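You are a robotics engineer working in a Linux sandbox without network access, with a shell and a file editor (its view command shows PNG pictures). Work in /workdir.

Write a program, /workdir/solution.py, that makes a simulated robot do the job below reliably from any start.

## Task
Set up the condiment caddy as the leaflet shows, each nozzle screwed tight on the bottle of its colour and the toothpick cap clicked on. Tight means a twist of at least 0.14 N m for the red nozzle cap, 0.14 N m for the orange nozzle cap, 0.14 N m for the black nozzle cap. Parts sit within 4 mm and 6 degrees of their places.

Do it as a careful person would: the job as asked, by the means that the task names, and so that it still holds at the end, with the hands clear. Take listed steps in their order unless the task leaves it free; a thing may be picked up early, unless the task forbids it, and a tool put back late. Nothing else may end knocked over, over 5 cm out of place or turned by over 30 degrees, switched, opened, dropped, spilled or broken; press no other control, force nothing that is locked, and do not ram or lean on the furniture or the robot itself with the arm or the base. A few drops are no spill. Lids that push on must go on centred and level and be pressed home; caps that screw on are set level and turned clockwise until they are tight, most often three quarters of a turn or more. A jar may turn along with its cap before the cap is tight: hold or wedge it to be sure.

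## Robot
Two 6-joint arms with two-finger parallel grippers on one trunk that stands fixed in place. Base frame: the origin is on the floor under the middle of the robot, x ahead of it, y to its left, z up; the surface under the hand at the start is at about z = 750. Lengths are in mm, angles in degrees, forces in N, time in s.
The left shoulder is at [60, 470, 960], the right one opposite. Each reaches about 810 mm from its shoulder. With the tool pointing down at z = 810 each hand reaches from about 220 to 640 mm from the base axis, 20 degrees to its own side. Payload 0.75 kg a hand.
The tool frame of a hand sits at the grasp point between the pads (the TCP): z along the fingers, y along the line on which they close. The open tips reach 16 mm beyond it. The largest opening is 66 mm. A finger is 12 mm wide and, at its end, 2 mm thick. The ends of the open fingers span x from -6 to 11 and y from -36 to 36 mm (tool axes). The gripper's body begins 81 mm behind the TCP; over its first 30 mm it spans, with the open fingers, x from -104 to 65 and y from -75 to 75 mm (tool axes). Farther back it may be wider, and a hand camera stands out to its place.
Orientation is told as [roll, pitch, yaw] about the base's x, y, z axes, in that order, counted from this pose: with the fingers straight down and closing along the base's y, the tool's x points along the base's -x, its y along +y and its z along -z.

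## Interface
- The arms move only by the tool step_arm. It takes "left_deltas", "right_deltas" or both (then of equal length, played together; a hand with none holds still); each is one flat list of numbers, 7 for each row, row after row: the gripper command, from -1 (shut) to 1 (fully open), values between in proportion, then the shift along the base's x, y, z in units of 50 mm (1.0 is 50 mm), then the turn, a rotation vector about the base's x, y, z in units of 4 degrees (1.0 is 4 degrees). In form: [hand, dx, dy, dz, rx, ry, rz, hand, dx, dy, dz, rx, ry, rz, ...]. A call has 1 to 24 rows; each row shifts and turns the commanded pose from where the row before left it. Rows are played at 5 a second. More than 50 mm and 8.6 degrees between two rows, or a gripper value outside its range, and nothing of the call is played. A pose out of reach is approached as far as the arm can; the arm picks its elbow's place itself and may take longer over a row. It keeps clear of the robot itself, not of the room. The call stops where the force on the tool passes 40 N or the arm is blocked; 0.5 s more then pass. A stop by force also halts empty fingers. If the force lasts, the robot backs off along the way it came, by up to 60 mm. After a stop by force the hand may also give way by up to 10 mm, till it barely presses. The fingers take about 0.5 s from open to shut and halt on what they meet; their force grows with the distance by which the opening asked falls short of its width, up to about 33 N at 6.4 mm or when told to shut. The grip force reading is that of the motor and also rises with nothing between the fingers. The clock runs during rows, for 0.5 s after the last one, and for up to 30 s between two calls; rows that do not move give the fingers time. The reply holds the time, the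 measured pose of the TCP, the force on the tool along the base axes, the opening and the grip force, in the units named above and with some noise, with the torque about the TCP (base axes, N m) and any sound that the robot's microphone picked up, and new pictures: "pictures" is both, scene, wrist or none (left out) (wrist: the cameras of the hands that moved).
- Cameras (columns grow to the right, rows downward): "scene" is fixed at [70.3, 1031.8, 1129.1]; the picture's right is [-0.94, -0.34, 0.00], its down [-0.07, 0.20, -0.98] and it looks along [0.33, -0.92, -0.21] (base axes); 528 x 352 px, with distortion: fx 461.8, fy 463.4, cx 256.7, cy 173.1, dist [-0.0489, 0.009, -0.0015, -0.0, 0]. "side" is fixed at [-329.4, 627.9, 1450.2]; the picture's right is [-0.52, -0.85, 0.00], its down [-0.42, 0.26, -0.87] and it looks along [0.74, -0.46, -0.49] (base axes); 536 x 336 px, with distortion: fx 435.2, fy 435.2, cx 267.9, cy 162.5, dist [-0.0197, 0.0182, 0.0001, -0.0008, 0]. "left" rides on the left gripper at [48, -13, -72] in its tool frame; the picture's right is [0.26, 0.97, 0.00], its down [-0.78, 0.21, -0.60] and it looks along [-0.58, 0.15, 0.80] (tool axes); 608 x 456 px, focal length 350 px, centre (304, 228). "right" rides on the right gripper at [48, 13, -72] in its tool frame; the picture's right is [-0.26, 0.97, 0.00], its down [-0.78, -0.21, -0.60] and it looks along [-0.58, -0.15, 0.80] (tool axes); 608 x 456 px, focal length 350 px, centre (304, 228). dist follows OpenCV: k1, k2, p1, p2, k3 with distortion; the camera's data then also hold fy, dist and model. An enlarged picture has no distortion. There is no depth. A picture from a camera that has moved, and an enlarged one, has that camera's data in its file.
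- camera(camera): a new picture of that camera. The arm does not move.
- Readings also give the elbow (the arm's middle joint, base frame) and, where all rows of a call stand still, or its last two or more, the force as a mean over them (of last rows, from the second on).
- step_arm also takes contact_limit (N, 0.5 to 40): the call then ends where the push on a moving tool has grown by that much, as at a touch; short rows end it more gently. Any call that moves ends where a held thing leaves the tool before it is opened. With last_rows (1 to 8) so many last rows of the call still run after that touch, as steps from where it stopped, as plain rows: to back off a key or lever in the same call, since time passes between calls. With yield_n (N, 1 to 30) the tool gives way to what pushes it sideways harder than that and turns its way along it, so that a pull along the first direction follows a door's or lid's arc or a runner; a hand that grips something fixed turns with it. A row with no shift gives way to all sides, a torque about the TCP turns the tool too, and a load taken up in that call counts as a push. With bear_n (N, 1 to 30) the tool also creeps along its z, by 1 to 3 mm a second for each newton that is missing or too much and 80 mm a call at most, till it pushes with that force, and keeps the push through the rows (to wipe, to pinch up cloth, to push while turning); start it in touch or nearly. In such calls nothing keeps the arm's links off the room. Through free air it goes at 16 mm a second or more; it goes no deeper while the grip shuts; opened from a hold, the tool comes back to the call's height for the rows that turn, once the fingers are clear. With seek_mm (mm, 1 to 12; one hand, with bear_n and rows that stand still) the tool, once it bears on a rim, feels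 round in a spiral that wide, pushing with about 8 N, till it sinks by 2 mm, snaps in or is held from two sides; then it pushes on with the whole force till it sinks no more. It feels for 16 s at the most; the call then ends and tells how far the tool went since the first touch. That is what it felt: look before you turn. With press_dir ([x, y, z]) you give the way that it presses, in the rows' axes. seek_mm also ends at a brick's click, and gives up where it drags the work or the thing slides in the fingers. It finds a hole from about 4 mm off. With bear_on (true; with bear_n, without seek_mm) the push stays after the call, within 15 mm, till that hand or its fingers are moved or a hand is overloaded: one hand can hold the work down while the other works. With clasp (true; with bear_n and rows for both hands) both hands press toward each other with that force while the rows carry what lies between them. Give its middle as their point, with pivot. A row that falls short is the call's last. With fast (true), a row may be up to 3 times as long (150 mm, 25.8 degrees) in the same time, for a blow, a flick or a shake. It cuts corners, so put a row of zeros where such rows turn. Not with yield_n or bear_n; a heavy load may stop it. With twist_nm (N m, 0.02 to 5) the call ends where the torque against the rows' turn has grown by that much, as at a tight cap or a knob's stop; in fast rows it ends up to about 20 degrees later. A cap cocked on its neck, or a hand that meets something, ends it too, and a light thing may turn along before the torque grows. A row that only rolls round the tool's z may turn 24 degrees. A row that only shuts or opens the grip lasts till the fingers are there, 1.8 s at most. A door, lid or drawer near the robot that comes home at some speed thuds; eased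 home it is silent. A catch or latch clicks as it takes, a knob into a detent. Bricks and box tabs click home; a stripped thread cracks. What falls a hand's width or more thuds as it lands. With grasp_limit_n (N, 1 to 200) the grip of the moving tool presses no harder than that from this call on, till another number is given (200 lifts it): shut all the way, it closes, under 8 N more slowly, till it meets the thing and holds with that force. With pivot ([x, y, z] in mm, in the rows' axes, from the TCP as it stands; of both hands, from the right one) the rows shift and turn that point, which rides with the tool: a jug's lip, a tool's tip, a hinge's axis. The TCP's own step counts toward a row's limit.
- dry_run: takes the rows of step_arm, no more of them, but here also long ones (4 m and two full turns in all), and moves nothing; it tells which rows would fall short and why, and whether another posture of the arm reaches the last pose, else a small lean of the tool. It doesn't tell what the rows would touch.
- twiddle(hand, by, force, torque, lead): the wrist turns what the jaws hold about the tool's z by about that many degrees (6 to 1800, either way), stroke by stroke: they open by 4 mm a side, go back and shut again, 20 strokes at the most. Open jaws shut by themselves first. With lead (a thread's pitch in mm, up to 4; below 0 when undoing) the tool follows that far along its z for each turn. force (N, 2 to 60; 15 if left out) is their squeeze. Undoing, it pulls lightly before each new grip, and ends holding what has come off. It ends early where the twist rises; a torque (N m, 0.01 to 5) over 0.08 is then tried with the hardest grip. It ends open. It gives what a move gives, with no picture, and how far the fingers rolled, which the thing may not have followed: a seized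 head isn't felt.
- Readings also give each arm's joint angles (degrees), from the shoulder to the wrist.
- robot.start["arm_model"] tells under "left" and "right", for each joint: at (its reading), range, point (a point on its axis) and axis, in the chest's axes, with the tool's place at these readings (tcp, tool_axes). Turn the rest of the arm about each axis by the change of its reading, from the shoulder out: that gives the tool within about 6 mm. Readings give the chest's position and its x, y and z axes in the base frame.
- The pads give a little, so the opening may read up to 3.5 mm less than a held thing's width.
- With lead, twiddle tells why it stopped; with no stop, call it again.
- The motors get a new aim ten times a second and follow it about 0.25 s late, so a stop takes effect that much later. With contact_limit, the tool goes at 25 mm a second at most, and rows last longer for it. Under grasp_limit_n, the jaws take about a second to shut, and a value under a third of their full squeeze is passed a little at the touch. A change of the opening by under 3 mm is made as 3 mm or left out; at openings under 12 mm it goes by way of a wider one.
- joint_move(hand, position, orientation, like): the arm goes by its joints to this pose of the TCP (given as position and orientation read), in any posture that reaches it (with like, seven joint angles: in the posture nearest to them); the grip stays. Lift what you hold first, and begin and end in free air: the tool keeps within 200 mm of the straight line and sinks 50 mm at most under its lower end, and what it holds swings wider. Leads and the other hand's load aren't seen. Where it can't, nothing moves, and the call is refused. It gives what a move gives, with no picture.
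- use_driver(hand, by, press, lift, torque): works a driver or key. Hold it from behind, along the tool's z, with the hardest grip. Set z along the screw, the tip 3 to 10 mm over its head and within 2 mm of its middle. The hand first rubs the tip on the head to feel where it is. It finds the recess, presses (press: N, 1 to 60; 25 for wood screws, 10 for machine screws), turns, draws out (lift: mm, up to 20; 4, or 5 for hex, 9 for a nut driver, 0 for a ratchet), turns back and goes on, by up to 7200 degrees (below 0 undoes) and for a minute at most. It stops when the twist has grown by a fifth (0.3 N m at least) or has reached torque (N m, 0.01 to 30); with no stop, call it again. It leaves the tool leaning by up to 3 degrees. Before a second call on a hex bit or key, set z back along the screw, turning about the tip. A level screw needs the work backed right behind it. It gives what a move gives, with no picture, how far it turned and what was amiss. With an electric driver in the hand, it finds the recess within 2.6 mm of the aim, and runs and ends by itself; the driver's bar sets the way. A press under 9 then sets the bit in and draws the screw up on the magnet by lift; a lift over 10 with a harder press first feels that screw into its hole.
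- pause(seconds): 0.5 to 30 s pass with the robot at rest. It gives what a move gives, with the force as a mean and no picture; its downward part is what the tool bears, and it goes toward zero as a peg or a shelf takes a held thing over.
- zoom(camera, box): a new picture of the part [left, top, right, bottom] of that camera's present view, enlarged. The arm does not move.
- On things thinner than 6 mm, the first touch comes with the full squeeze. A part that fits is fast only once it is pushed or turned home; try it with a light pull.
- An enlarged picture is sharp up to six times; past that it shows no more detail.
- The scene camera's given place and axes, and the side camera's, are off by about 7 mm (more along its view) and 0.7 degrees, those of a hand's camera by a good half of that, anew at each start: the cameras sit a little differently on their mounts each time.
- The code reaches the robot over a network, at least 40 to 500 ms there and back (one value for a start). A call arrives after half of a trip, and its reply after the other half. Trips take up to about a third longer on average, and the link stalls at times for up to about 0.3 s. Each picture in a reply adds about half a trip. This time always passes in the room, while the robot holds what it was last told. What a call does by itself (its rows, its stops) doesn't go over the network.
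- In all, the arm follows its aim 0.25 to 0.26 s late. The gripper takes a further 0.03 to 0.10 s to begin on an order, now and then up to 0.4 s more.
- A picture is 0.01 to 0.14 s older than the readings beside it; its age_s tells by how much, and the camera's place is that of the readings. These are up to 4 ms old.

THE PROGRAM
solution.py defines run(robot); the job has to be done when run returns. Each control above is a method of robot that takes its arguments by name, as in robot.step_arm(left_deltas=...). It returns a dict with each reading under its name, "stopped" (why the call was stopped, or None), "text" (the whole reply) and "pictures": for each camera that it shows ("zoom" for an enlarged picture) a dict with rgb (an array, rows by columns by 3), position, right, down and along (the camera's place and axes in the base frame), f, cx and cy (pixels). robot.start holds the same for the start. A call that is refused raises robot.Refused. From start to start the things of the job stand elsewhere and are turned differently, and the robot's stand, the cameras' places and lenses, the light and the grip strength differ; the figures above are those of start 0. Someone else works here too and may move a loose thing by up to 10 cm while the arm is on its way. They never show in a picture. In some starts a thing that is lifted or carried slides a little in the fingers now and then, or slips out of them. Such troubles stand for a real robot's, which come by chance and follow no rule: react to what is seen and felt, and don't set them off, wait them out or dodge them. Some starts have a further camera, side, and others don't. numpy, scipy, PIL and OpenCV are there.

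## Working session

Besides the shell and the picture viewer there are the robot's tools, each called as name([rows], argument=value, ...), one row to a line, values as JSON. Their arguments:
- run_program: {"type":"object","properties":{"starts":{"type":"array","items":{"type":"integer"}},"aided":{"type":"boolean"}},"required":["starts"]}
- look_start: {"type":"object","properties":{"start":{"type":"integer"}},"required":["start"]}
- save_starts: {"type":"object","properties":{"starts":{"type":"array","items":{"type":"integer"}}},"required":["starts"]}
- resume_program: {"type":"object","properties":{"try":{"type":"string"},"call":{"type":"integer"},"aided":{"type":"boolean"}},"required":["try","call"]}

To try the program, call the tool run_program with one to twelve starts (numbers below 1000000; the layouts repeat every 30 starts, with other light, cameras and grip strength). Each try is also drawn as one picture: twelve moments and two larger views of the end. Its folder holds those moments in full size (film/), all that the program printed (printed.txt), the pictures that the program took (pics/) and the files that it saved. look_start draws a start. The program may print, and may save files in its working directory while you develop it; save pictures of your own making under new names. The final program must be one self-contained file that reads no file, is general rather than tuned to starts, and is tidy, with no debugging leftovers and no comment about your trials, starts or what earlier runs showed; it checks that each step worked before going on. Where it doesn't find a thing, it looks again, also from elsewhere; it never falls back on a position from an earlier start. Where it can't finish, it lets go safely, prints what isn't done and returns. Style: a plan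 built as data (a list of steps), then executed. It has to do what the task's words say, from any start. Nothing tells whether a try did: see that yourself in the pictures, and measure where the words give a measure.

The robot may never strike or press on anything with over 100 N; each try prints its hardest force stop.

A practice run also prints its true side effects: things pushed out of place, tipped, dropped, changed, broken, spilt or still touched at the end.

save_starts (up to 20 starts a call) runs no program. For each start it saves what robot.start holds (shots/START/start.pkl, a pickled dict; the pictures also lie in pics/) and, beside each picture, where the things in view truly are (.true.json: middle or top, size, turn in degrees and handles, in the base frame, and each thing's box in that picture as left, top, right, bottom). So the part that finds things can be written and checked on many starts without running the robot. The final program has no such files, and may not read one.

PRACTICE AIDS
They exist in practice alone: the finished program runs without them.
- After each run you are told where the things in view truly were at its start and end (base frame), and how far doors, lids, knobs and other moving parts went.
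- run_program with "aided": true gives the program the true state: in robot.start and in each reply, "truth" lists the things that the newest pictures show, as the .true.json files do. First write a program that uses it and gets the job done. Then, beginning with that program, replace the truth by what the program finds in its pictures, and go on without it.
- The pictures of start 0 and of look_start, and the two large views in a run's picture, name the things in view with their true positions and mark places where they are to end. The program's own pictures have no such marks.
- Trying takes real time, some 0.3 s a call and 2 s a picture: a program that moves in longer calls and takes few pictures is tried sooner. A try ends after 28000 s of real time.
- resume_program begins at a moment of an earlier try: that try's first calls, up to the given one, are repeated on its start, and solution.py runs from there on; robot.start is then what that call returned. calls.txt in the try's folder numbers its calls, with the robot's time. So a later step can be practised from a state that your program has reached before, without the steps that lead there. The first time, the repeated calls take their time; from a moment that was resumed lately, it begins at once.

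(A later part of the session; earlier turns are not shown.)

run_program(starts=[120,121,122,123,124,125,126,127,128,129,130,131])

```text
start 120: the program ran to its end; ended at 1321 s after 720 calls; force stops 0; side effects: none; picture: runs/043_start120/film.png
truly, at the start (base frame, mm): condiment caddy middle [494.0, -158.0, 767.0], turned -91.0 degrees; handle board middle [678.0, 144.0, 813.0], turned -74.0 degrees; table number middle [629.0, 131.0, 793.0], turned -74.0 degrees; chilli sauce bottle middle [446.0, 116.0, 810.0], turned 122.0 degrees; tomato sauce bottle middle [521.0, 311.0, 810.0], turned 25.0 degrees; soy sauce bottle middle [368.0, 102.0, 810.0], turned -12.0 degrees; relish pot middle [287.0, -356.0, 776.0], turned -63.0 degrees; pot lid middle [327.0, -227.0, 763.0], turned 86.0 degrees; chopstick cup middle [507.0, -337.0, 795.0], turned 16.0 degrees; chopstick bundle middle [312.0, -74.0, 763.0], turned -173.0 degrees; toothpick jar middle [440.0, -491.0, 781.0], turned 49.0 degrees; tissue box middle [396.0, -423.0, 781.0], turned 19.0 degrees; red nozzle cap middle [346.0, 182.0, 762.0], turned 97.0 degrees; orange nozzle cap middle [369.0, 243.0, 762.0], turned 152.0 degrees; black nozzle cap middle [670.0, -49.0, 762.0], turned -26.0 degrees; toothpick jar cap middle [507.0, -522.0, 757.0], turned -179.0 degrees
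truly, at the end (base frame, mm): condiment caddy middle [494.0, -158.0, 767.0], turned -91.0 degrees; handle board middle [494.0, -158.0, 813.0], turned 89.0 degrees; table number middle [496.0, -158.0, 889.0], turned -91.0 degrees; chilli sauce bottle middle [450.0, -59.0, 818.0], turned 179.0 degrees; tomato sauce bottle middle [451.0, -123.0, 818.0], turned -1.0 degrees; soy sauce bottle middle [449.0, -191.0, 818.0], turned -92.0 degrees; relish pot middle [538.0, -66.0, 784.0], turned 27.0 degrees; pot lid middle [538.0, -65.0, 817.0], turned 145.0 degrees; chopstick cup middle [537.0, -142.0, 803.0], turned 34.0 degrees; chopstick bundle middle [537.0, -143.0, 862.0], turned -165.0 degrees; toothpick jar middle [447.0, -256.0, 789.0], turned 78.0 degrees; tissue box middle [537.0, -236.0, 789.0], turned 88.0 degrees; red nozzle cap middle [450.0, -59.0, 888.0], turned -136.0 degrees; orange nozzle cap middle [451.0, -123.0, 888.0], turned 1.0 degrees; black nozzle cap middle [449.0, -191.0, 888.0], turned 88.0 degrees; toothpick jar cap middle [447.0, -256.0, 819.0], turned -120.0 degrees
Trouble: the black nozzle is not where it should be.
The caddy is set up.

start 121: the program ran to its end; ended at 1072 s after 588 calls; force stops 0; side effects: none; picture: runs/043_start121/film.png
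truly, at the start (base frame, mm): condiment caddy middle [469.0, -65.0, 767.0], turned -86.0 degrees; handle board middle [473.0, 223.0, 813.0], turned -66.0 degrees; table number middle [428.0, 202.0, 793.0], turned -66.0 degrees; chilli sauce bottle middle [674.0, 263.0, 810.0], turned 64.0 degrees; tomato sauce bottle middle [270.0, 92.0, 810.0], turned -28.0 degrees; soy sauce bottle middle [607.0, -42.0, 810.0], turned 118.0 degrees; relish pot middle [317.0, -232.0, 776.0], turned 100.0 degrees; pot lid middle [396.0, -394.0, 763.0], turned -166.0 degrees; chopstick cup middle [653.0, -404.0, 795.0], turned 86.0 degrees; chopstick bundle middle [325.0, -57.0, 763.0], turned 178.0 degrees; toothpick jar middle [572.0, -283.0, 781.0], turned 99.0 degrees; tissue box middle [440.0, -297.0, 781.0], turned -57.0 degrees; red nozzle cap middle [333.0, 353.0, 762.0], turned 166.0 degrees; orange nozzle cap middle [310.0, 185.0, 762.0], turned -90.0 degrees; black nozzle cap middle [597.0, 355.0, 762.0], turned 164.0 degrees; toothpick jar cap middle [315.0, -395.0, 757.0], turned -164.0 degrees
truly, at the end (base frame, mm): condiment caddy middle [469.0, -65.0, 767.0], turned -86.0 degrees; handle board middle [469.0, -66.0, 813.0], turned -86.0 degrees; table number middle [469.0, -66.0, 889.0], turned -86.0 degrees; chilli sauce bottle middle [417.0, 32.0, 818.0], turned 3.0 degrees; tomato sauce bottle middle [422.0, -36.0, 818.0], turned 3.0 degrees; soy sauce bottle middle [426.0, -100.0, 818.0], turned -176.0 degrees; relish pot middle [505.0, 30.0, 784.0], turned -166.0 degrees; pot lid middle [506.0, 29.0, 817.0], turned -27.0 degrees; chopstick cup middle [511.0, -46.0, 803.0], turned 120.0 degrees; chopstick bundle middle [513.0, -47.0, 862.0], turned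 -145.0 degrees; toothpick jar middle [432.0, -166.0, 789.0], turned 118.0 degrees; tissue box middle [518.0, -139.0, 789.0], turned 94.0 degrees; red nozzle cap middle [417.0, 32.0, 888.0], turned 3.0 degrees; orange nozzle cap middle [422.0, -36.0, 888.0], turned -6.0 degrees; black nozzle cap middle [426.0, -100.0, 888.0], turned -18.0 degrees; toothpick jar cap middle [432.0, -166.0, 819.0], turned -114.0 degrees
The caddy is set up.

start 122: the program ran to its end; ended at 1369 s after 661 calls; force stops 0; side effects: none; picture: runs/043_start122/film.png
truly, at the start (base frame, mm): condiment caddy middle [440.0, -143.0, 767.0], turned -90.0 degrees; handle board middle [589.0, 175.0, 813.0], turned -74.0 degrees; table number middle [541.0, 161.0, 793.0], turned -74.0 degrees; chilli sauce bottle middle [568.0, -3.0, 810.0], turned 42.0 degrees; tomato sauce bottle middle [439.0, 296.0, 810.0], turned -113.0 degrees; soy sauce bottle middle [412.0, 51.0, 810.0], turned 121.0 degrees; relish pot middle [537.0, -355.0, 776.0], turned -144.0 degrees; pot lid middle [436.0, -326.0, 763.0], turned -174.0 degrees; chopstick cup middle [618.0, -483.0, 795.0], turned 121.0 degrees; chopstick bundle middle [267.0, -81.0, 763.0], turned -168.0 degrees; toothpick jar middle [350.0, -383.0, 781.0], turned -177.0 degrees; tissue box middle [300.0, -456.0, 781.0], turned -49.0 degrees; red nozzle cap middle [215.0, 316.0, 762.0], turned 167.0 degrees; orange nozzle cap middle [341.0, 85.0, 762.0], turned 18.0 degrees; black nozzle cap middle [291.0, 223.0, 762.0], turned -113.0 degrees; toothpick jar cap middle [258.0, -239.0, 757.0], turned 27.0 degrees
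truly, at the end (base frame, mm): condiment caddy middle [440.0, -143.0, 767.0], turned -90.0 degrees; handle board middle [440.0, -143.0, 813.0], turned -90.0 degrees; table number middle [441.0, -144.0, 889.0], turned -90.0 degrees; chilli sauce bottle middle [396.0, -44.0, 818.0], turned -1.0 degrees; tomato sauce bottle middle [396.0, -110.0, 818.0], turned -90.0 degrees; soy sauce bottle middle [396.0, -176.0, 818.0], turned 89.0 degrees; relish pot middle [484.0, -51.0, 784.0], turned -114.0 degrees; pot lid middle [484.0, -50.0, 817.0], turned -143.0 degrees; chopstick cup middle [483.0, -126.0, 803.0], turned -130.0 degrees; chopstick bundle middle [484.0, -127.0, 862.0], turned -150.0 degrees; toothpick jar middle [395.0, -241.0, 789.0], turned -162.0 degrees; tissue box middle [482.0, -222.0, 789.0], turned 90.0 degrees; red nozzle cap middle [396.0, -44.0, 888.0], turned -150.0 degrees; orange nozzle cap middle [396.0, -110.0, 888.0], turned -29.0 degrees; black nozzle cap middle [396.0, -176.0, 888.0], turned -16.0 degrees; toothpick jar cap middle [395.0, -241.0, 819.0], turned 43.0 degrees
Trouble: the right arm cannot reach.
Trouble: the chopstick bundle is not where it should be.
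The caddy is set up.

start 123: the program ran to its end; ended at 1237 s after 711 calls; force stops 0; side effects: none; picture: runs/043_start123/film.png
truly, at the start (base frame, mm): condiment caddy middle [525.0, -104.0, 767.0], turned 98.0 degrees; handle board middle [677.0, 192.0, 813.0], turned -122.0 degrees; table number middle [635.0, 219.0, 793.0], turned -122.0 degrees; chilli sauce bottle middle [441.0, 143.0, 810.0], turned 65.0 degrees; tomato sauce bottle middle [321.0, 210.0, 810.0], turned -90.0 degrees; soy sauce bottle middle [509.0, 351.0, 810.0], turned 92.0 degrees; relish pot middle [588.0, -314.0, 776.0], turned 32.0 degrees; pot lid middle [364.0, -348.0, 763.0], turned -167.0 degrees; chopstick cup middle [463.0, -298.0, 795.0], turned 133.0 degrees; chopstick bundle middle [368.0, -153.0, 763.0], turned 178.0 degrees; toothpick jar middle [296.0, -231.0, 781.0], turned -31.0 degrees; tissue box middle [451.0, -456.0, 781.0], turned -150.0 degrees; red nozzle cap middle [396.0, 209.0, 762.0], turned -55.0 degrees; orange nozzle cap middle [387.0, -12.0, 762.0], turned 9.0 degrees; black nozzle cap middle [526.0, 140.0, 762.0], turned 139.0 degrees; toothpick jar cap middle [482.0, -372.0, 757.0], turned 152.0 degrees
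truly, at the end (base frame, mm): condiment caddy middle [525.0, -104.0, 767.0], turned 98.0 degrees; handle board middle [526.0, -103.0, 813.0], turned 98.0 degrees; table number middle [526.0, -104.0, 889.0], turned 98.0 degrees; chilli sauce bottle middle [582.0, -195.0, 818.0], turned 96.0 degrees; tomato sauce bottle middle [572.0, -130.0, 818.0], turned -83.0 degrees; soy sauce bottle middle [563.0, -66.0, 818.0], turned -82.0 degrees; relish pot middle [495.0, -202.0, 784.0], turned 44.0 degrees; pot lid middle [496.0, -201.0, 817.0], turned -157.0 degrees; chopstick cup middle [485.0, -126.0, 803.0], turned 157.0 degrees; chopstick bundle middle [483.0, -128.0, 862.0], turned 52.0 degrees; toothpick jar middle [555.0, 1.0, 789.0], turned 38.0 degrees; tissue box middle [470.0, -34.0, 789.0], turned 97.0 degrees; red nozzle cap middle [582.0, -195.0, 888.0], turned 175.0 degrees; orange nozzle cap middle [572.0, -130.0, 888.0], turned 169.0 degrees; black nozzle cap middle [563.0, -66.0, 888.0], turned -96.0 degrees; toothpick jar cap middle [555.0, 1.0, 819.0], turned -153.0 degrees
Trouble: the pot is not where it should be.
The caddy is set up.

start 124: the program ran to its end; ended at 1218 s after 622 calls; force stops 0; side effects: none; picture: runs/043_start124/film.png
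truly, at the start (base frame, mm): condiment caddy middle [502.0, -30.0, 767.0], turned -116.0 degrees; handle board middle [601.0, 258.0, 813.0], turned -93.0 degrees; table number middle [551.0, 261.0, 793.0], turned -93.0 degrees; chilli sauce bottle middle [337.0, 218.0, 810.0], turned 170.0 degrees; tomato sauce bottle middle [457.0, 397.0, 810.0], turned -16.0 degrees; soy sauce bottle middle [696.0, 225.0, 810.0], turned -8.0 degrees; relish pot middle [605.0, -410.0, 776.0], turned 75.0 degrees; pot lid middle [402.0, -243.0, 763.0], turned -93.0 degrees; chopstick cup middle [530.0, -307.0, 795.0], turned -25.0 degrees; chopstick bundle middle [306.0, -82.0, 763.0], turned -176.0 degrees; toothpick jar middle [511.0, -371.0, 781.0], turned -88.0 degrees; tissue box middle [338.0, -385.0, 781.0], turned 109.0 degrees; red nozzle cap middle [468.0, 274.0, 762.0], turned 113.0 degrees; orange nozzle cap middle [370.0, 293.0, 762.0], turned 178.0 degrees; black nozzle cap middle [357.0, 374.0, 762.0], turned 134.0 degrees; toothpick jar cap middle [295.0, -293.0, 757.0], turned 35.0 degrees
truly, at the end (base frame, mm): condiment caddy middle [502.0, -30.0, 767.0], turned -116.0 degrees; handle board middle [502.0, -30.0, 813.0], turned -116.0 degrees; table number middle [502.0, -29.0, 889.0], turned -116.0 degrees; chilli sauce bottle middle [506.0, 79.0, 818.0], turned -113.0 degrees; tomato sauce bottle middle [477.0, 19.0, 818.0], turned -28.0 degrees; soy sauce bottle middle [448.0, -41.0, 818.0], turned -28.0 degrees; relish pot middle [582.0, 34.0, 784.0], turned 65.0 degrees; pot lid middle [583.0, 34.0, 817.0], turned -29.0 degrees; chopstick cup middle [549.0, -35.0, 803.0], turned 24.0 degrees; chopstick bundle middle [548.0, -36.0, 862.0], turned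 -176.0 degrees; toothpick jar middle [420.0, -100.0, 789.0], turned -68.0 degrees; tissue box middle [509.0, -118.0, 789.0], turned -115.0 degrees; red nozzle cap middle [506.0, 79.0, 888.0], turned -101.0 degrees; orange nozzle cap middle [477.0, 19.0, 888.0], turned 17.0 degrees; black nozzle cap middle [448.0, -41.0, 888.0], turned -27.0 degrees; toothpick jar cap middle [420.0, -100.0, 819.0], turned 40.0 degrees
The caddy is set up.

start 125: the program ran to its end; ended at 1202 s after 616 calls; force stops 0; side effects: none; picture: runs/043_start125/film.png
truly, at the start (base frame, mm): condiment caddy middle [409.0, -42.0, 767.0], turned -90.0 degrees; handle board middle [606.0, 247.0, 813.0], turned -101.0 degrees; table number middle [557.0, 256.0, 793.0], turned -101.0 degrees; chilli sauce bottle middle [284.0, 409.0, 810.0], turned -161.0 degrees; tomato sauce bottle middle [282.0, 253.0, 810.0], turned -144.0 degrees; soy sauce bottle middle [414.0, 351.0, 810.0], turned -151.0 degrees; relish pot middle [326.0, -236.0, 776.0], turned -75.0 degrees; pot lid middle [461.0, -241.0, 763.0], turned 25.0 degrees; chopstick cup middle [566.0, -188.0, 795.0], turned -22.0 degrees; chopstick bundle middle [271.0, -16.0, 763.0], turned 172.0 degrees; toothpick jar middle [430.0, -370.0, 781.0], turned 12.0 degrees; tissue box middle [341.0, -383.0, 781.0], turned -40.0 degrees; red nozzle cap middle [367.0, 176.0, 762.0], turned -5.0 degrees; orange nozzle cap middle [244.0, 127.0, 762.0], turned -136.0 degrees; black nozzle cap middle [467.0, 162.0, 762.0], turned -167.0 degrees; toothpick jar cap middle [263.0, -336.0, 757.0], turned 98.0 degrees
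truly, at the end (base frame, mm): condiment caddy middle [408.0, -41.0, 767.0], turned -90.0 degrees; handle board middle [408.0, -42.0, 813.0], turned -90.0 degrees; table number middle [408.0, -43.0, 889.0], turned -90.0 degrees; chilli sauce bottle middle [365.0, 58.0, 818.0], turned 88.0 degrees; tomato sauce bottle middle [364.0, -8.0, 818.0], turned 179.0 degrees; soy sauce bottle middle [364.0, -74.0, 818.0], turned 179.0 degrees; relish pot middle [453.0, 50.0, 784.0], turned 90.0 degrees; pot lid middle [452.0, 50.0, 817.0], turned 10.0 degrees; chopstick cup middle [451.0, -26.0, 803.0], turned -9.0 degrees; chopstick bundle middle [450.0, -27.0, 862.0], turned 16.0 degrees; toothpick jar middle [363.0, -140.0, 789.0], turned 42.0 degrees; tissue box middle [451.0, -118.0, 789.0], turned 90.0 degrees; red nozzle cap middle [365.0, 58.0, 888.0], turned -138.0 degrees; orange nozzle cap middle [364.0, -8.0, 888.0], turned 14.0 degrees; black nozzle cap middle [364.0, -74.0, 888.0], turned -32.0 degrees; toothpick jar cap middle [363.0, -140.0, 819.0], turned 126.0 degrees
Trouble: the handle is not where it should be.
The caddy is set up.

start 126: the program ran to its end; ended at 1453 s after 675 calls; force stops 0; side effects: none; picture: runs/043_start126/film.png
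truly, at the start (base frame, mm): condiment caddy middle [460.0, -237.0, 767.0], turned 1.0 degrees; handle board middle [639.0, 140.0, 813.0], turned -78.0 degrees; table number middle [590.0, 129.0, 793.0], turned -78.0 degrees; chilli sauce bottle middle [249.0, 229.0, 810.0], turned 25.0 degrees; tomato sauce bottle middle [530.0, -92.0, 810.0], turned -39.0 degrees; soy sauce bottle middle [577.0, -6.0, 810.0], turned 124.0 degrees; relish pot middle [507.0, -497.0, 776.0], turned 44.0 degrees; pot lid middle [256.0, -180.0, 763.0], turned 80.0 degrees; chopstick cup middle [270.0, -357.0, 795.0], turned -65.0 degrees; chopstick bundle middle [297.0, -4.0, 763.0], turned 163.0 degrees; toothpick jar middle [633.0, -406.0, 781.0], turned 152.0 degrees; tissue box middle [249.0, -461.0, 781.0], turned -137.0 degrees; red nozzle cap middle [501.0, 139.0, 762.0], turned -18.0 degrees; orange nozzle cap middle [570.0, 268.0, 762.0], turned 25.0 degrees; black nozzle cap middle [403.0, 281.0, 762.0], turned -13.0 degrees; toothpick jar cap middle [425.0, -103.0, 757.0], turned 131.0 degrees
truly, at the end (base frame, mm): condiment caddy middle [460.0, -237.0, 767.0], turned 1.0 degrees; handle board middle [461.0, -237.0, 813.0], turned 1.0 degrees; table number middle [460.0, -237.0, 889.0], turned 1.0 degrees; chilli sauce bottle middle [361.0, -282.0, 818.0], turned -1.0 degrees; tomato sauce bottle middle [429.0, -281.0, 818.0], turned -90.0 degrees; soy sauce bottle middle [493.0, -280.0, 818.0], turned 2.0 degrees; relish pot middle [368.0, -195.0, 784.0], turned 90.0 degrees; pot lid middle [368.0, -194.0, 817.0], turned 95.0 degrees; chopstick cup middle [444.0, -193.0, 803.0], turned -64.0 degrees; chopstick bundle middle [446.0, -193.0, 862.0], turned 47.0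 degrees; toothpick jar middle [560.0, -279.0, 789.0], turned 168.0 degrees; tissue box middle [537.0, -192.0, 789.0], turned 1.0 degrees; red nozzle cap middle [361.0, -282.0, 888.0], turned -132.0 degrees; orange nozzle cap middle [429.0, -281.0, 888.0], turned -136.0 degrees; black nozzle cap middle [493.0, -280.0, 888.0], turned -163.0 degrees; toothpick jar cap middle [560.0, -279.0, 819.0], turned 57.0 degrees
The caddy is set up.

start 127: the program ran to its end; ended at 1595 s after 745 calls; force stops 2, the hardest at 40 N; side effects: none; picture: runs/043_start127/film.png
truly, at the start (base frame, mm): condiment caddy middle [586.0, -138.0, 767.0], turned -92.0 degrees; handle board middle [708.0, 164.0, 813.0], turned -112.0 degrees; table number middle [662.0, 182.0, 793.0], turned -112.0 degrees; chilli sauce bottle middle [408.0, 312.0, 810.0], turned -67.0 degrees; tomato sauce bottle middle [489.0, 244.0, 810.0], turned 178.0 degrees; soy sauce bottle middle [594.0, 48.0, 810.0], turned 35.0 degrees; relish pot middle [532.0, -335.0, 776.0], turned 99.0 degrees; pot lid middle [420.0, -372.0, 763.0], turned -24.0 degrees; chopstick cup middle [539.0, -473.0, 795.0], turned -122.0 degrees; chopstick bundle middle [433.0, -141.0, 763.0], turned 159.0 degrees; toothpick jar middle [742.0, -373.0, 781.0], turned -118.0 degrees; tissue box middle [400.0, -493.0, 781.0], turned -55.0 degrees; red nozzle cap middle [577.0, 285.0, 762.0], turned -1.0 degrees; orange nozzle cap middle [450.0, 93.0, 762.0], turned -12.0 degrees; black nozzle cap middle [473.0, 177.0, 762.0], turned 95.0 degrees; toothpick jar cap middle [756.0, -438.0, 757.0], turned -127.0 degrees
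truly, at the end (base frame, mm): condiment caddy middle [588.0, -137.0, 767.0], turned -92.0 degrees; handle board middle [588.0, -136.0, 813.0], turned -92.0 degrees; table number middle [588.0, -136.0, 889.0], turned -92.0 degrees; chilli sauce bottle middle [546.0, -36.0, 818.0], turned -3.0 degrees; tomato sauce bottle middle [544.0, -102.0, 818.0], turned 87.0 degrees; soy sauce bottle middle [542.0, -169.0, 818.0], turned 89.0 degrees; relish pot middle [636.0, -45.0, 784.0], turned -157.0 degrees; pot lid middle [635.0, -45.0, 817.0], turned 79.0 degrees; chopstick cup middle [632.0, -121.0, 803.0], turned -47.0 degrees; chopstick bundle middle [630.0, -121.0, 862.0], turned -168.0 degrees; toothpick jar middle [540.0, -233.0, 789.0], turned -135.0 degrees; tissue box middle [629.0, -216.0, 789.0], turned 87.0 degrees; red nozzle cap middle [546.0, -36.0, 888.0], turned -92.0 degrees; orange nozzle cap middle [544.0, -102.0, 888.0], turned -161.0 degrees; black nozzle cap middle [542.0, -169.0, 888.0], turned -149.0 degrees; toothpick jar cap middle [540.0, -233.0, 819.0], turned -39.0 degrees
Trouble: the right arm was stopped: stopped in row 2 (right hand): the force on the tool passed its limit at 40 N (the readings are from after the stop); the commanded pose is now the measured one.
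Trouble: the right arm was stopped: stopped in row 7 (right hand): the force on the tool passed its limit at 40 N (the readings are from after the stop); the commanded pose is now the measured one.
The caddy is set up.

start 128: the program ran to its end; ended at 1168 s after 619 calls; force stops 0; side effects: none; picture: runs/043_start128/film.png
truly, at the start (base frame, mm): condiment caddy middle [429.0, -99.0, 767.0], turned -93.0 degrees; handle board middle [515.0, 234.0, 813.0], turned -112.0 degrees; table number middle [469.0, 252.0, 793.0], turned -112.0 degrees; chilli sauce bottle middle [650.0, 124.0, 810.0], turned 47.0 degrees; tomato sauce bottle middle [334.0, 249.0, 810.0], turned -59.0 degrees; soy sauce bottle middle [250.0, 221.0, 810.0], turned -96.0 degrees; relish pot middle [455.0, -349.0, 776.0], turned -101.0 degrees; pot lid middle [351.0, -328.0, 763.0], turned -5.0 degrees; chopstick cup middle [259.0, -306.0, 795.0], turned -31.0 degrees; chopstick bundle middle [275.0, -126.0, 763.0], turned -173.0 degrees; toothpick jar middle [231.0, -436.0, 781.0], turned -46.0 degrees; tissue box middle [559.0, -446.0, 781.0], turned -101.0 degrees; red nozzle cap middle [326.0, 323.0, 762.0], turned -93.0 degrees; orange nozzle cap middle [364.0, 172.0, 762.0], turned 169.0 degrees; black nozzle cap middle [479.0, 92.0, 762.0], turned -169.0 degrees; toothpick jar cap middle [560.0, -228.0, 757.0], turned -133.0 degrees
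truly, at the end (base frame, mm): condiment caddy middle [429.0, -99.0, 767.0], turned -93.0 degrees; handle board middle [429.0, -99.0, 813.0], turned 87.0 degrees; table number middle [427.0, -100.0, 889.0], turned 87.0 degrees; chilli sauce bottle middle [389.0, 3.0, 818.0], turned -3.0 degrees; tomato sauce bottle middle [386.0, -65.0, 818.0], turned 89.0 degrees; soy sauce bottle middle [384.0, -130.0, 818.0], turned 89.0 degrees; relish pot middle [478.0, -8.0, 784.0], turned -118.0 degrees; pot lid middle [479.0, -8.0, 817.0], turned -69.0 degrees; chopstick cup middle [475.0, -85.0, 803.0], turned -33.0 degrees; chopstick bundle middle [474.0, -86.0, 862.0], turned -151.0 degrees; toothpick jar middle [380.0, -197.0, 789.0], turned -18.0 degrees; tissue box middle [469.0, -180.0, 789.0], turned -93.0 degrees; red nozzle cap middle [389.0, 3.0, 888.0], turned 11.0 degrees; orange nozzle cap middle [386.0, -65.0, 888.0], turned -60.0 degrees; black nozzle cap middle [384.0, -130.0, 888.0], turned -29.0 degrees; toothpick jar cap middle [380.0, -197.0, 819.0], turned -105.0 degrees
Trouble: the lid is not where it should be.
The caddy is set up.

start 129: the program ran to its end; ended at 1430 s after 776 calls; force stops 0; side effects: none; picture: runs/043_start129/film.png
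truly, at the start (base frame, mm): condiment caddy middle [538.0, -39.0, 767.0], turned 83.0 degrees; handle board middle [635.0, 273.0, 813.0], turned -102.0 degrees; table number middle [586.0, 283.0, 793.0], turned -102.0 degrees; chilli sauce bottle middle [340.0, 395.0, 810.0], turned 99.0 degrees; tomato sauce bottle middle [398.0, 308.0, 810.0], turned -36.0 degrees; soy sauce bottle middle [396.0, 3.0, 810.0], turned -154.0 degrees; relish pot middle [524.0, -252.0, 776.0], turned -76.0 degrees; pot lid middle [582.0, -346.0, 763.0], turned -97.0 degrees; chopstick cup middle [332.0, -175.0, 795.0], turned 94.0 degrees; chopstick bundle middle [315.0, 26.0, 763.0], turned -178.0 degrees; toothpick jar middle [612.0, -250.0, 781.0], turned 105.0 degrees; tissue box middle [452.0, -326.0, 781.0], turned -162.0 degrees; red nozzle cap middle [376.0, 124.0, 762.0], turned 144.0 degrees; orange nozzle cap middle [341.0, 200.0, 772.0], turned -104.0 degrees; black nozzle cap middle [487.0, 154.0, 762.0], turned -15.0 degrees; toothpick jar cap middle [360.0, -273.0, 757.0], turned 2.0 degrees
truly, at the end (base frame, mm): condiment caddy middle [538.0, -39.0, 767.0], turned 83.0 degrees; handle board middle [538.0, -39.0, 813.0], turned -97.0 degrees; table number middle [538.0, -39.0, 889.0], turned -97.0 degrees; chilli sauce bottle middle [568.0, -144.0, 818.0], turned 82.0 degrees; tomato sauce bottle middle [576.0, -78.0, 818.0], turned -97.0 degrees; soy sauce bottle middle [584.0, -13.0, 818.0], turned 174.0 degrees; relish pot middle [483.0, -124.0, 784.0], turned -68.0 degrees; pot lid middle [483.0, -124.0, 817.0], turned -74.0 degrees; chopstick cup middle [491.0, -49.0, 803.0], turned 101.0 degrees; chopstick bundle middle [490.0, -48.0, 862.0], turned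 68.0 degrees; toothpick jar middle [594.0, 53.0, 789.0], turned 171.0 degrees; tissue box middle [505.0, 44.0, 789.0], turned 83.0 degrees; red nozzle cap middle [568.0, -144.0, 888.0], turned -80.0 degrees; orange nozzle cap middle [576.0, -78.0, 888.0], turned 83.0 degrees; black nozzle cap middle [584.0, -13.0, 888.0], turned -93.0 degrees; toothpick jar cap middle [594.0, 53.0, 819.0], turned 101.0 degrees
The caddy is set up.

start 130: the program ran to its end; ended at 1151 s after 653 calls; force stops 0; side effects: none; picture: runs/043_start130/film.png
truly, at the start (base frame, mm): condiment caddy middle [545.0, -108.0, 767.0], turned -83.0 degrees; handle board middle [667.0, 143.0, 813.0], turned -90.0 degrees; table number middle [617.0, 144.0, 793.0], turned -90.0 degrees; chilli sauce bottle middle [549.0, 264.0, 810.0], turned -96.0 degrees; tomato sauce bottle middle [467.0, 202.0, 810.0], turned -50.0 degrees; soy sauce bottle middle [709.0, -84.0, 810.0], turned -31.0 degrees; relish pot middle [389.0, -319.0, 776.0], turned 159.0 degrees; pot lid middle [442.0, -438.0, 763.0], turned 114.0 degrees; chopstick cup middle [577.0, -389.0, 795.0], turned 50.0 degrees; chopstick bundle middle [396.0, -147.0, 763.0], turned 172.0 degrees; toothpick jar middle [644.0, -413.0, 781.0], turned -6.0 degrees; tissue box middle [345.0, -431.0, 781.0], turned -144.0 degrees; red nozzle cap middle [383.0, 218.0, 762.0], turned -104.0 degrees; orange nozzle cap middle [332.0, -135.0, 762.0], turned -24.0 degrees; black nozzle cap middle [438.0, 114.0, 762.0], turned -143.0 degrees; toothpick jar cap middle [575.0, -520.0, 757.0], turned 32.0 degrees
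truly, at the end (base frame, mm): condiment caddy middle [544.0, -108.0, 767.0], turned -83.0 degrees; handle board middle [544.0, -109.0, 813.0], turned -83.0 degrees; table number middle [542.0, -108.0, 889.0], turned -83.0 degrees; chilli sauce bottle middle [488.0, -15.0, 818.0], turned -83.0 degrees; tomato sauce bottle middle [496.0, -82.0, 818.0], turned -172.0 degrees; soy sauce bottle middle [504.0, -147.0, 818.0], turned 9.0 degrees; relish pot middle [577.0, -12.0, 784.0], turned 46.0 degrees; pot lid middle [577.0, -13.0, 817.0], turned -75.0 degrees; chopstick cup middle [587.0, -87.0, 803.0], turned 42.0 degrees; chopstick bundle middle [587.0, -88.0, 862.0], turned -172.0 degrees; toothpick jar middle [513.0, -211.0, 789.0], turned 17.0 degrees; tissue box middle [599.0, -181.0, 789.0], turned 97.0 degrees; red nozzle cap middle [488.0, -15.0, 888.0], turned -67.0 degrees; orange nozzle cap middle [496.0, -82.0, 888.0], turned -4.0 degrees; black nozzle cap middle [504.0, -147.0, 888.0], turned 126.0 degrees; toothpick jar cap middle [513.0, -211.0, 819.0], turned 98.0 degrees
Trouble: the orange bottle is not where it should be.
The caddy is set up.

start 131: the program ran to its end; ended at 1338 s after 701 calls; force stops 0; side effects: none; picture: runs/043_start131/film.png
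truly, at the start (base frame, mm): condiment caddy middle [504.0, -15.0, 767.0], turned 89.0 degrees; handle board middle [551.0, 251.0, 813.0], turned -102.0 degrees; table number middle [502.0, 261.0, 793.0], turned -102.0 degrees; chilli sauce bottle middle [639.0, 137.0, 810.0], turned -164.0 degrees; tomato sauce bottle middle [385.0, 216.0, 810.0], turned -27.0 degrees; soy sauce bottle middle [344.0, 87.0, 810.0], turned 135.0 degrees; relish pot middle [349.0, -35.0, 776.0], turned -64.0 degrees; pot lid middle [557.0, -340.0, 763.0], turned -49.0 degrees; chopstick cup middle [364.0, -271.0, 795.0], turned 45.0 degrees; chopstick bundle middle [251.0, -9.0, 763.0], turned 168.0 degrees; toothpick jar middle [237.0, -399.0, 781.0], turned -43.0 degrees; tissue box middle [346.0, -188.0, 781.0], turned 157.0 degrees; red nozzle cap middle [349.0, 307.0, 762.0], turned 110.0 degrees; orange nozzle cap middle [304.0, 220.0, 762.0], turned 99.0 degrees; black nozzle cap middle [424.0, 360.0, 762.0], turned 53.0 degrees; toothpick jar cap middle [460.0, -239.0, 757.0], turned -11.0 degrees
truly, at the end (base frame, mm): condiment caddy middle [504.0, -15.0, 767.0], turned 89.0 degrees; handle board middle [504.0, -15.0, 813.0], turned -91.0 degrees; table number middle [505.0, -15.0, 889.0], turned 89.0 degrees; chilli sauce bottle middle [545.0, -115.0, 818.0], turned -4.0 degrees; tomato sauce bottle middle [546.0, -50.0, 818.0], turned -1.0 degrees; soy sauce bottle middle [548.0, 17.0, 818.0], turned 87.0 degrees; relish pot middle [458.0, -105.0, 784.0], turned -80.0 degrees; pot lid middle [459.0, -105.0, 817.0], turned -19.0 degrees; chopstick cup middle [458.0, -29.0, 803.0], turned 57.0 degrees; chopstick bundle middle [458.0, -29.0, 862.0], turned 89.0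 degrees; toothpick jar middle [551.0, 82.0, 789.0], turned 16.0 degrees; tissue box middle [462.0, 64.0, 789.0], turned -92.0 degrees; red nozzle cap middle [545.0, -115.0, 888.0], turned -128.0 degrees; orange nozzle cap middle [546.0, -50.0, 888.0], turned -46.0 degrees; black nozzle cap middle [548.0, 17.0, 888.0], turned -17.0 degrees; toothpick jar cap middle [551.0, 82.0, 819.0], turned 49.0 degrees
Trouble: the jar cap is not where it should be.
The caddy is set up.
```

```bash
cd /workdir && ls runs/043_start127 | head; grep -n -i "stop" runs/043_start127/calls.txt | cut -c1-260 | head -40; cat dev/tight.py; cat dev/pc.py
```

```text
calls.txt
film
film.png
pics
printed.txt
solution.py
"""per nozzle: (turned before, stopped?, torque about the tool's roll) of the last strokes"""
import sys,glob,re
for d in sorted(glob.glob('/workdir/runs/%s_start*'%sys.argv[1])):
    cur={};
    for l in open(d+'/log.txt'):
        m=re.search(r'twisted \[(.*?)\] (.*?) ?M6 (\S+)',l)
        if m: rows=cur.setdefault('all',[]);rows.append(([int(x) for x in m.group(1).split(',')],m.group(2)!='None',float(m.group(3))))
    rows=cur['all'];out={}
    for i,(t,s,M) in enumerate(rows):
        nxt=rows[i+1][0] if i+1<len(rows) else None
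        ks=[k for k in range(3) if nxt and nxt[k]!=t[k]]
        k=ks[0] if ks else max(range(3),key=lambda k:t[k]!=rows[i-1][0][k])
        out.setdefault(k,[]).append('%d%s%.2f'%(t[k],'*' if s else ':',M))
    print(d.split('start')[1],' | '.join(' '.join(v[-3:]) for v in out.values()))
"""pc.py RUN call... -> dev/t.png: montage of the pictures that these calls took (unaided runs)"""
import sys,glob,os,cv2,numpy as np
run=sys.argv[1]
fs=sorted([f for f in glob.glob('/workdir/runs/%s/pics/*.png'%run) if '/000_' not in f],key=lambda x:int(os.path.basename(x).split('_')[0]))
calls=[int(l.split()[0]) for l in open('/workdir/runs/%s/calls.txt'%run) if 'camera' in l or 'zoom' in l]
ims=[]
for a in sys.argv[2:]:
    f=fs[calls.index(int(a))];im=cv2.resize(cv2.imread(f),(608,456));cv2.putText(im,a+' '+f.split('_')[-1][:-4],(5,22),0,0.7,(0,255,255),2);ims.append(im)
n=3 if len(ims)>4 else 2
while len(ims)%n: ims.append(np.zeros_like(ims[0]))
cv2.imwrite('/workdir/dev/t.png',np.vstack([np.hstack(ims[i:i+n]) for i in range(0,len(ims),n)]))
```

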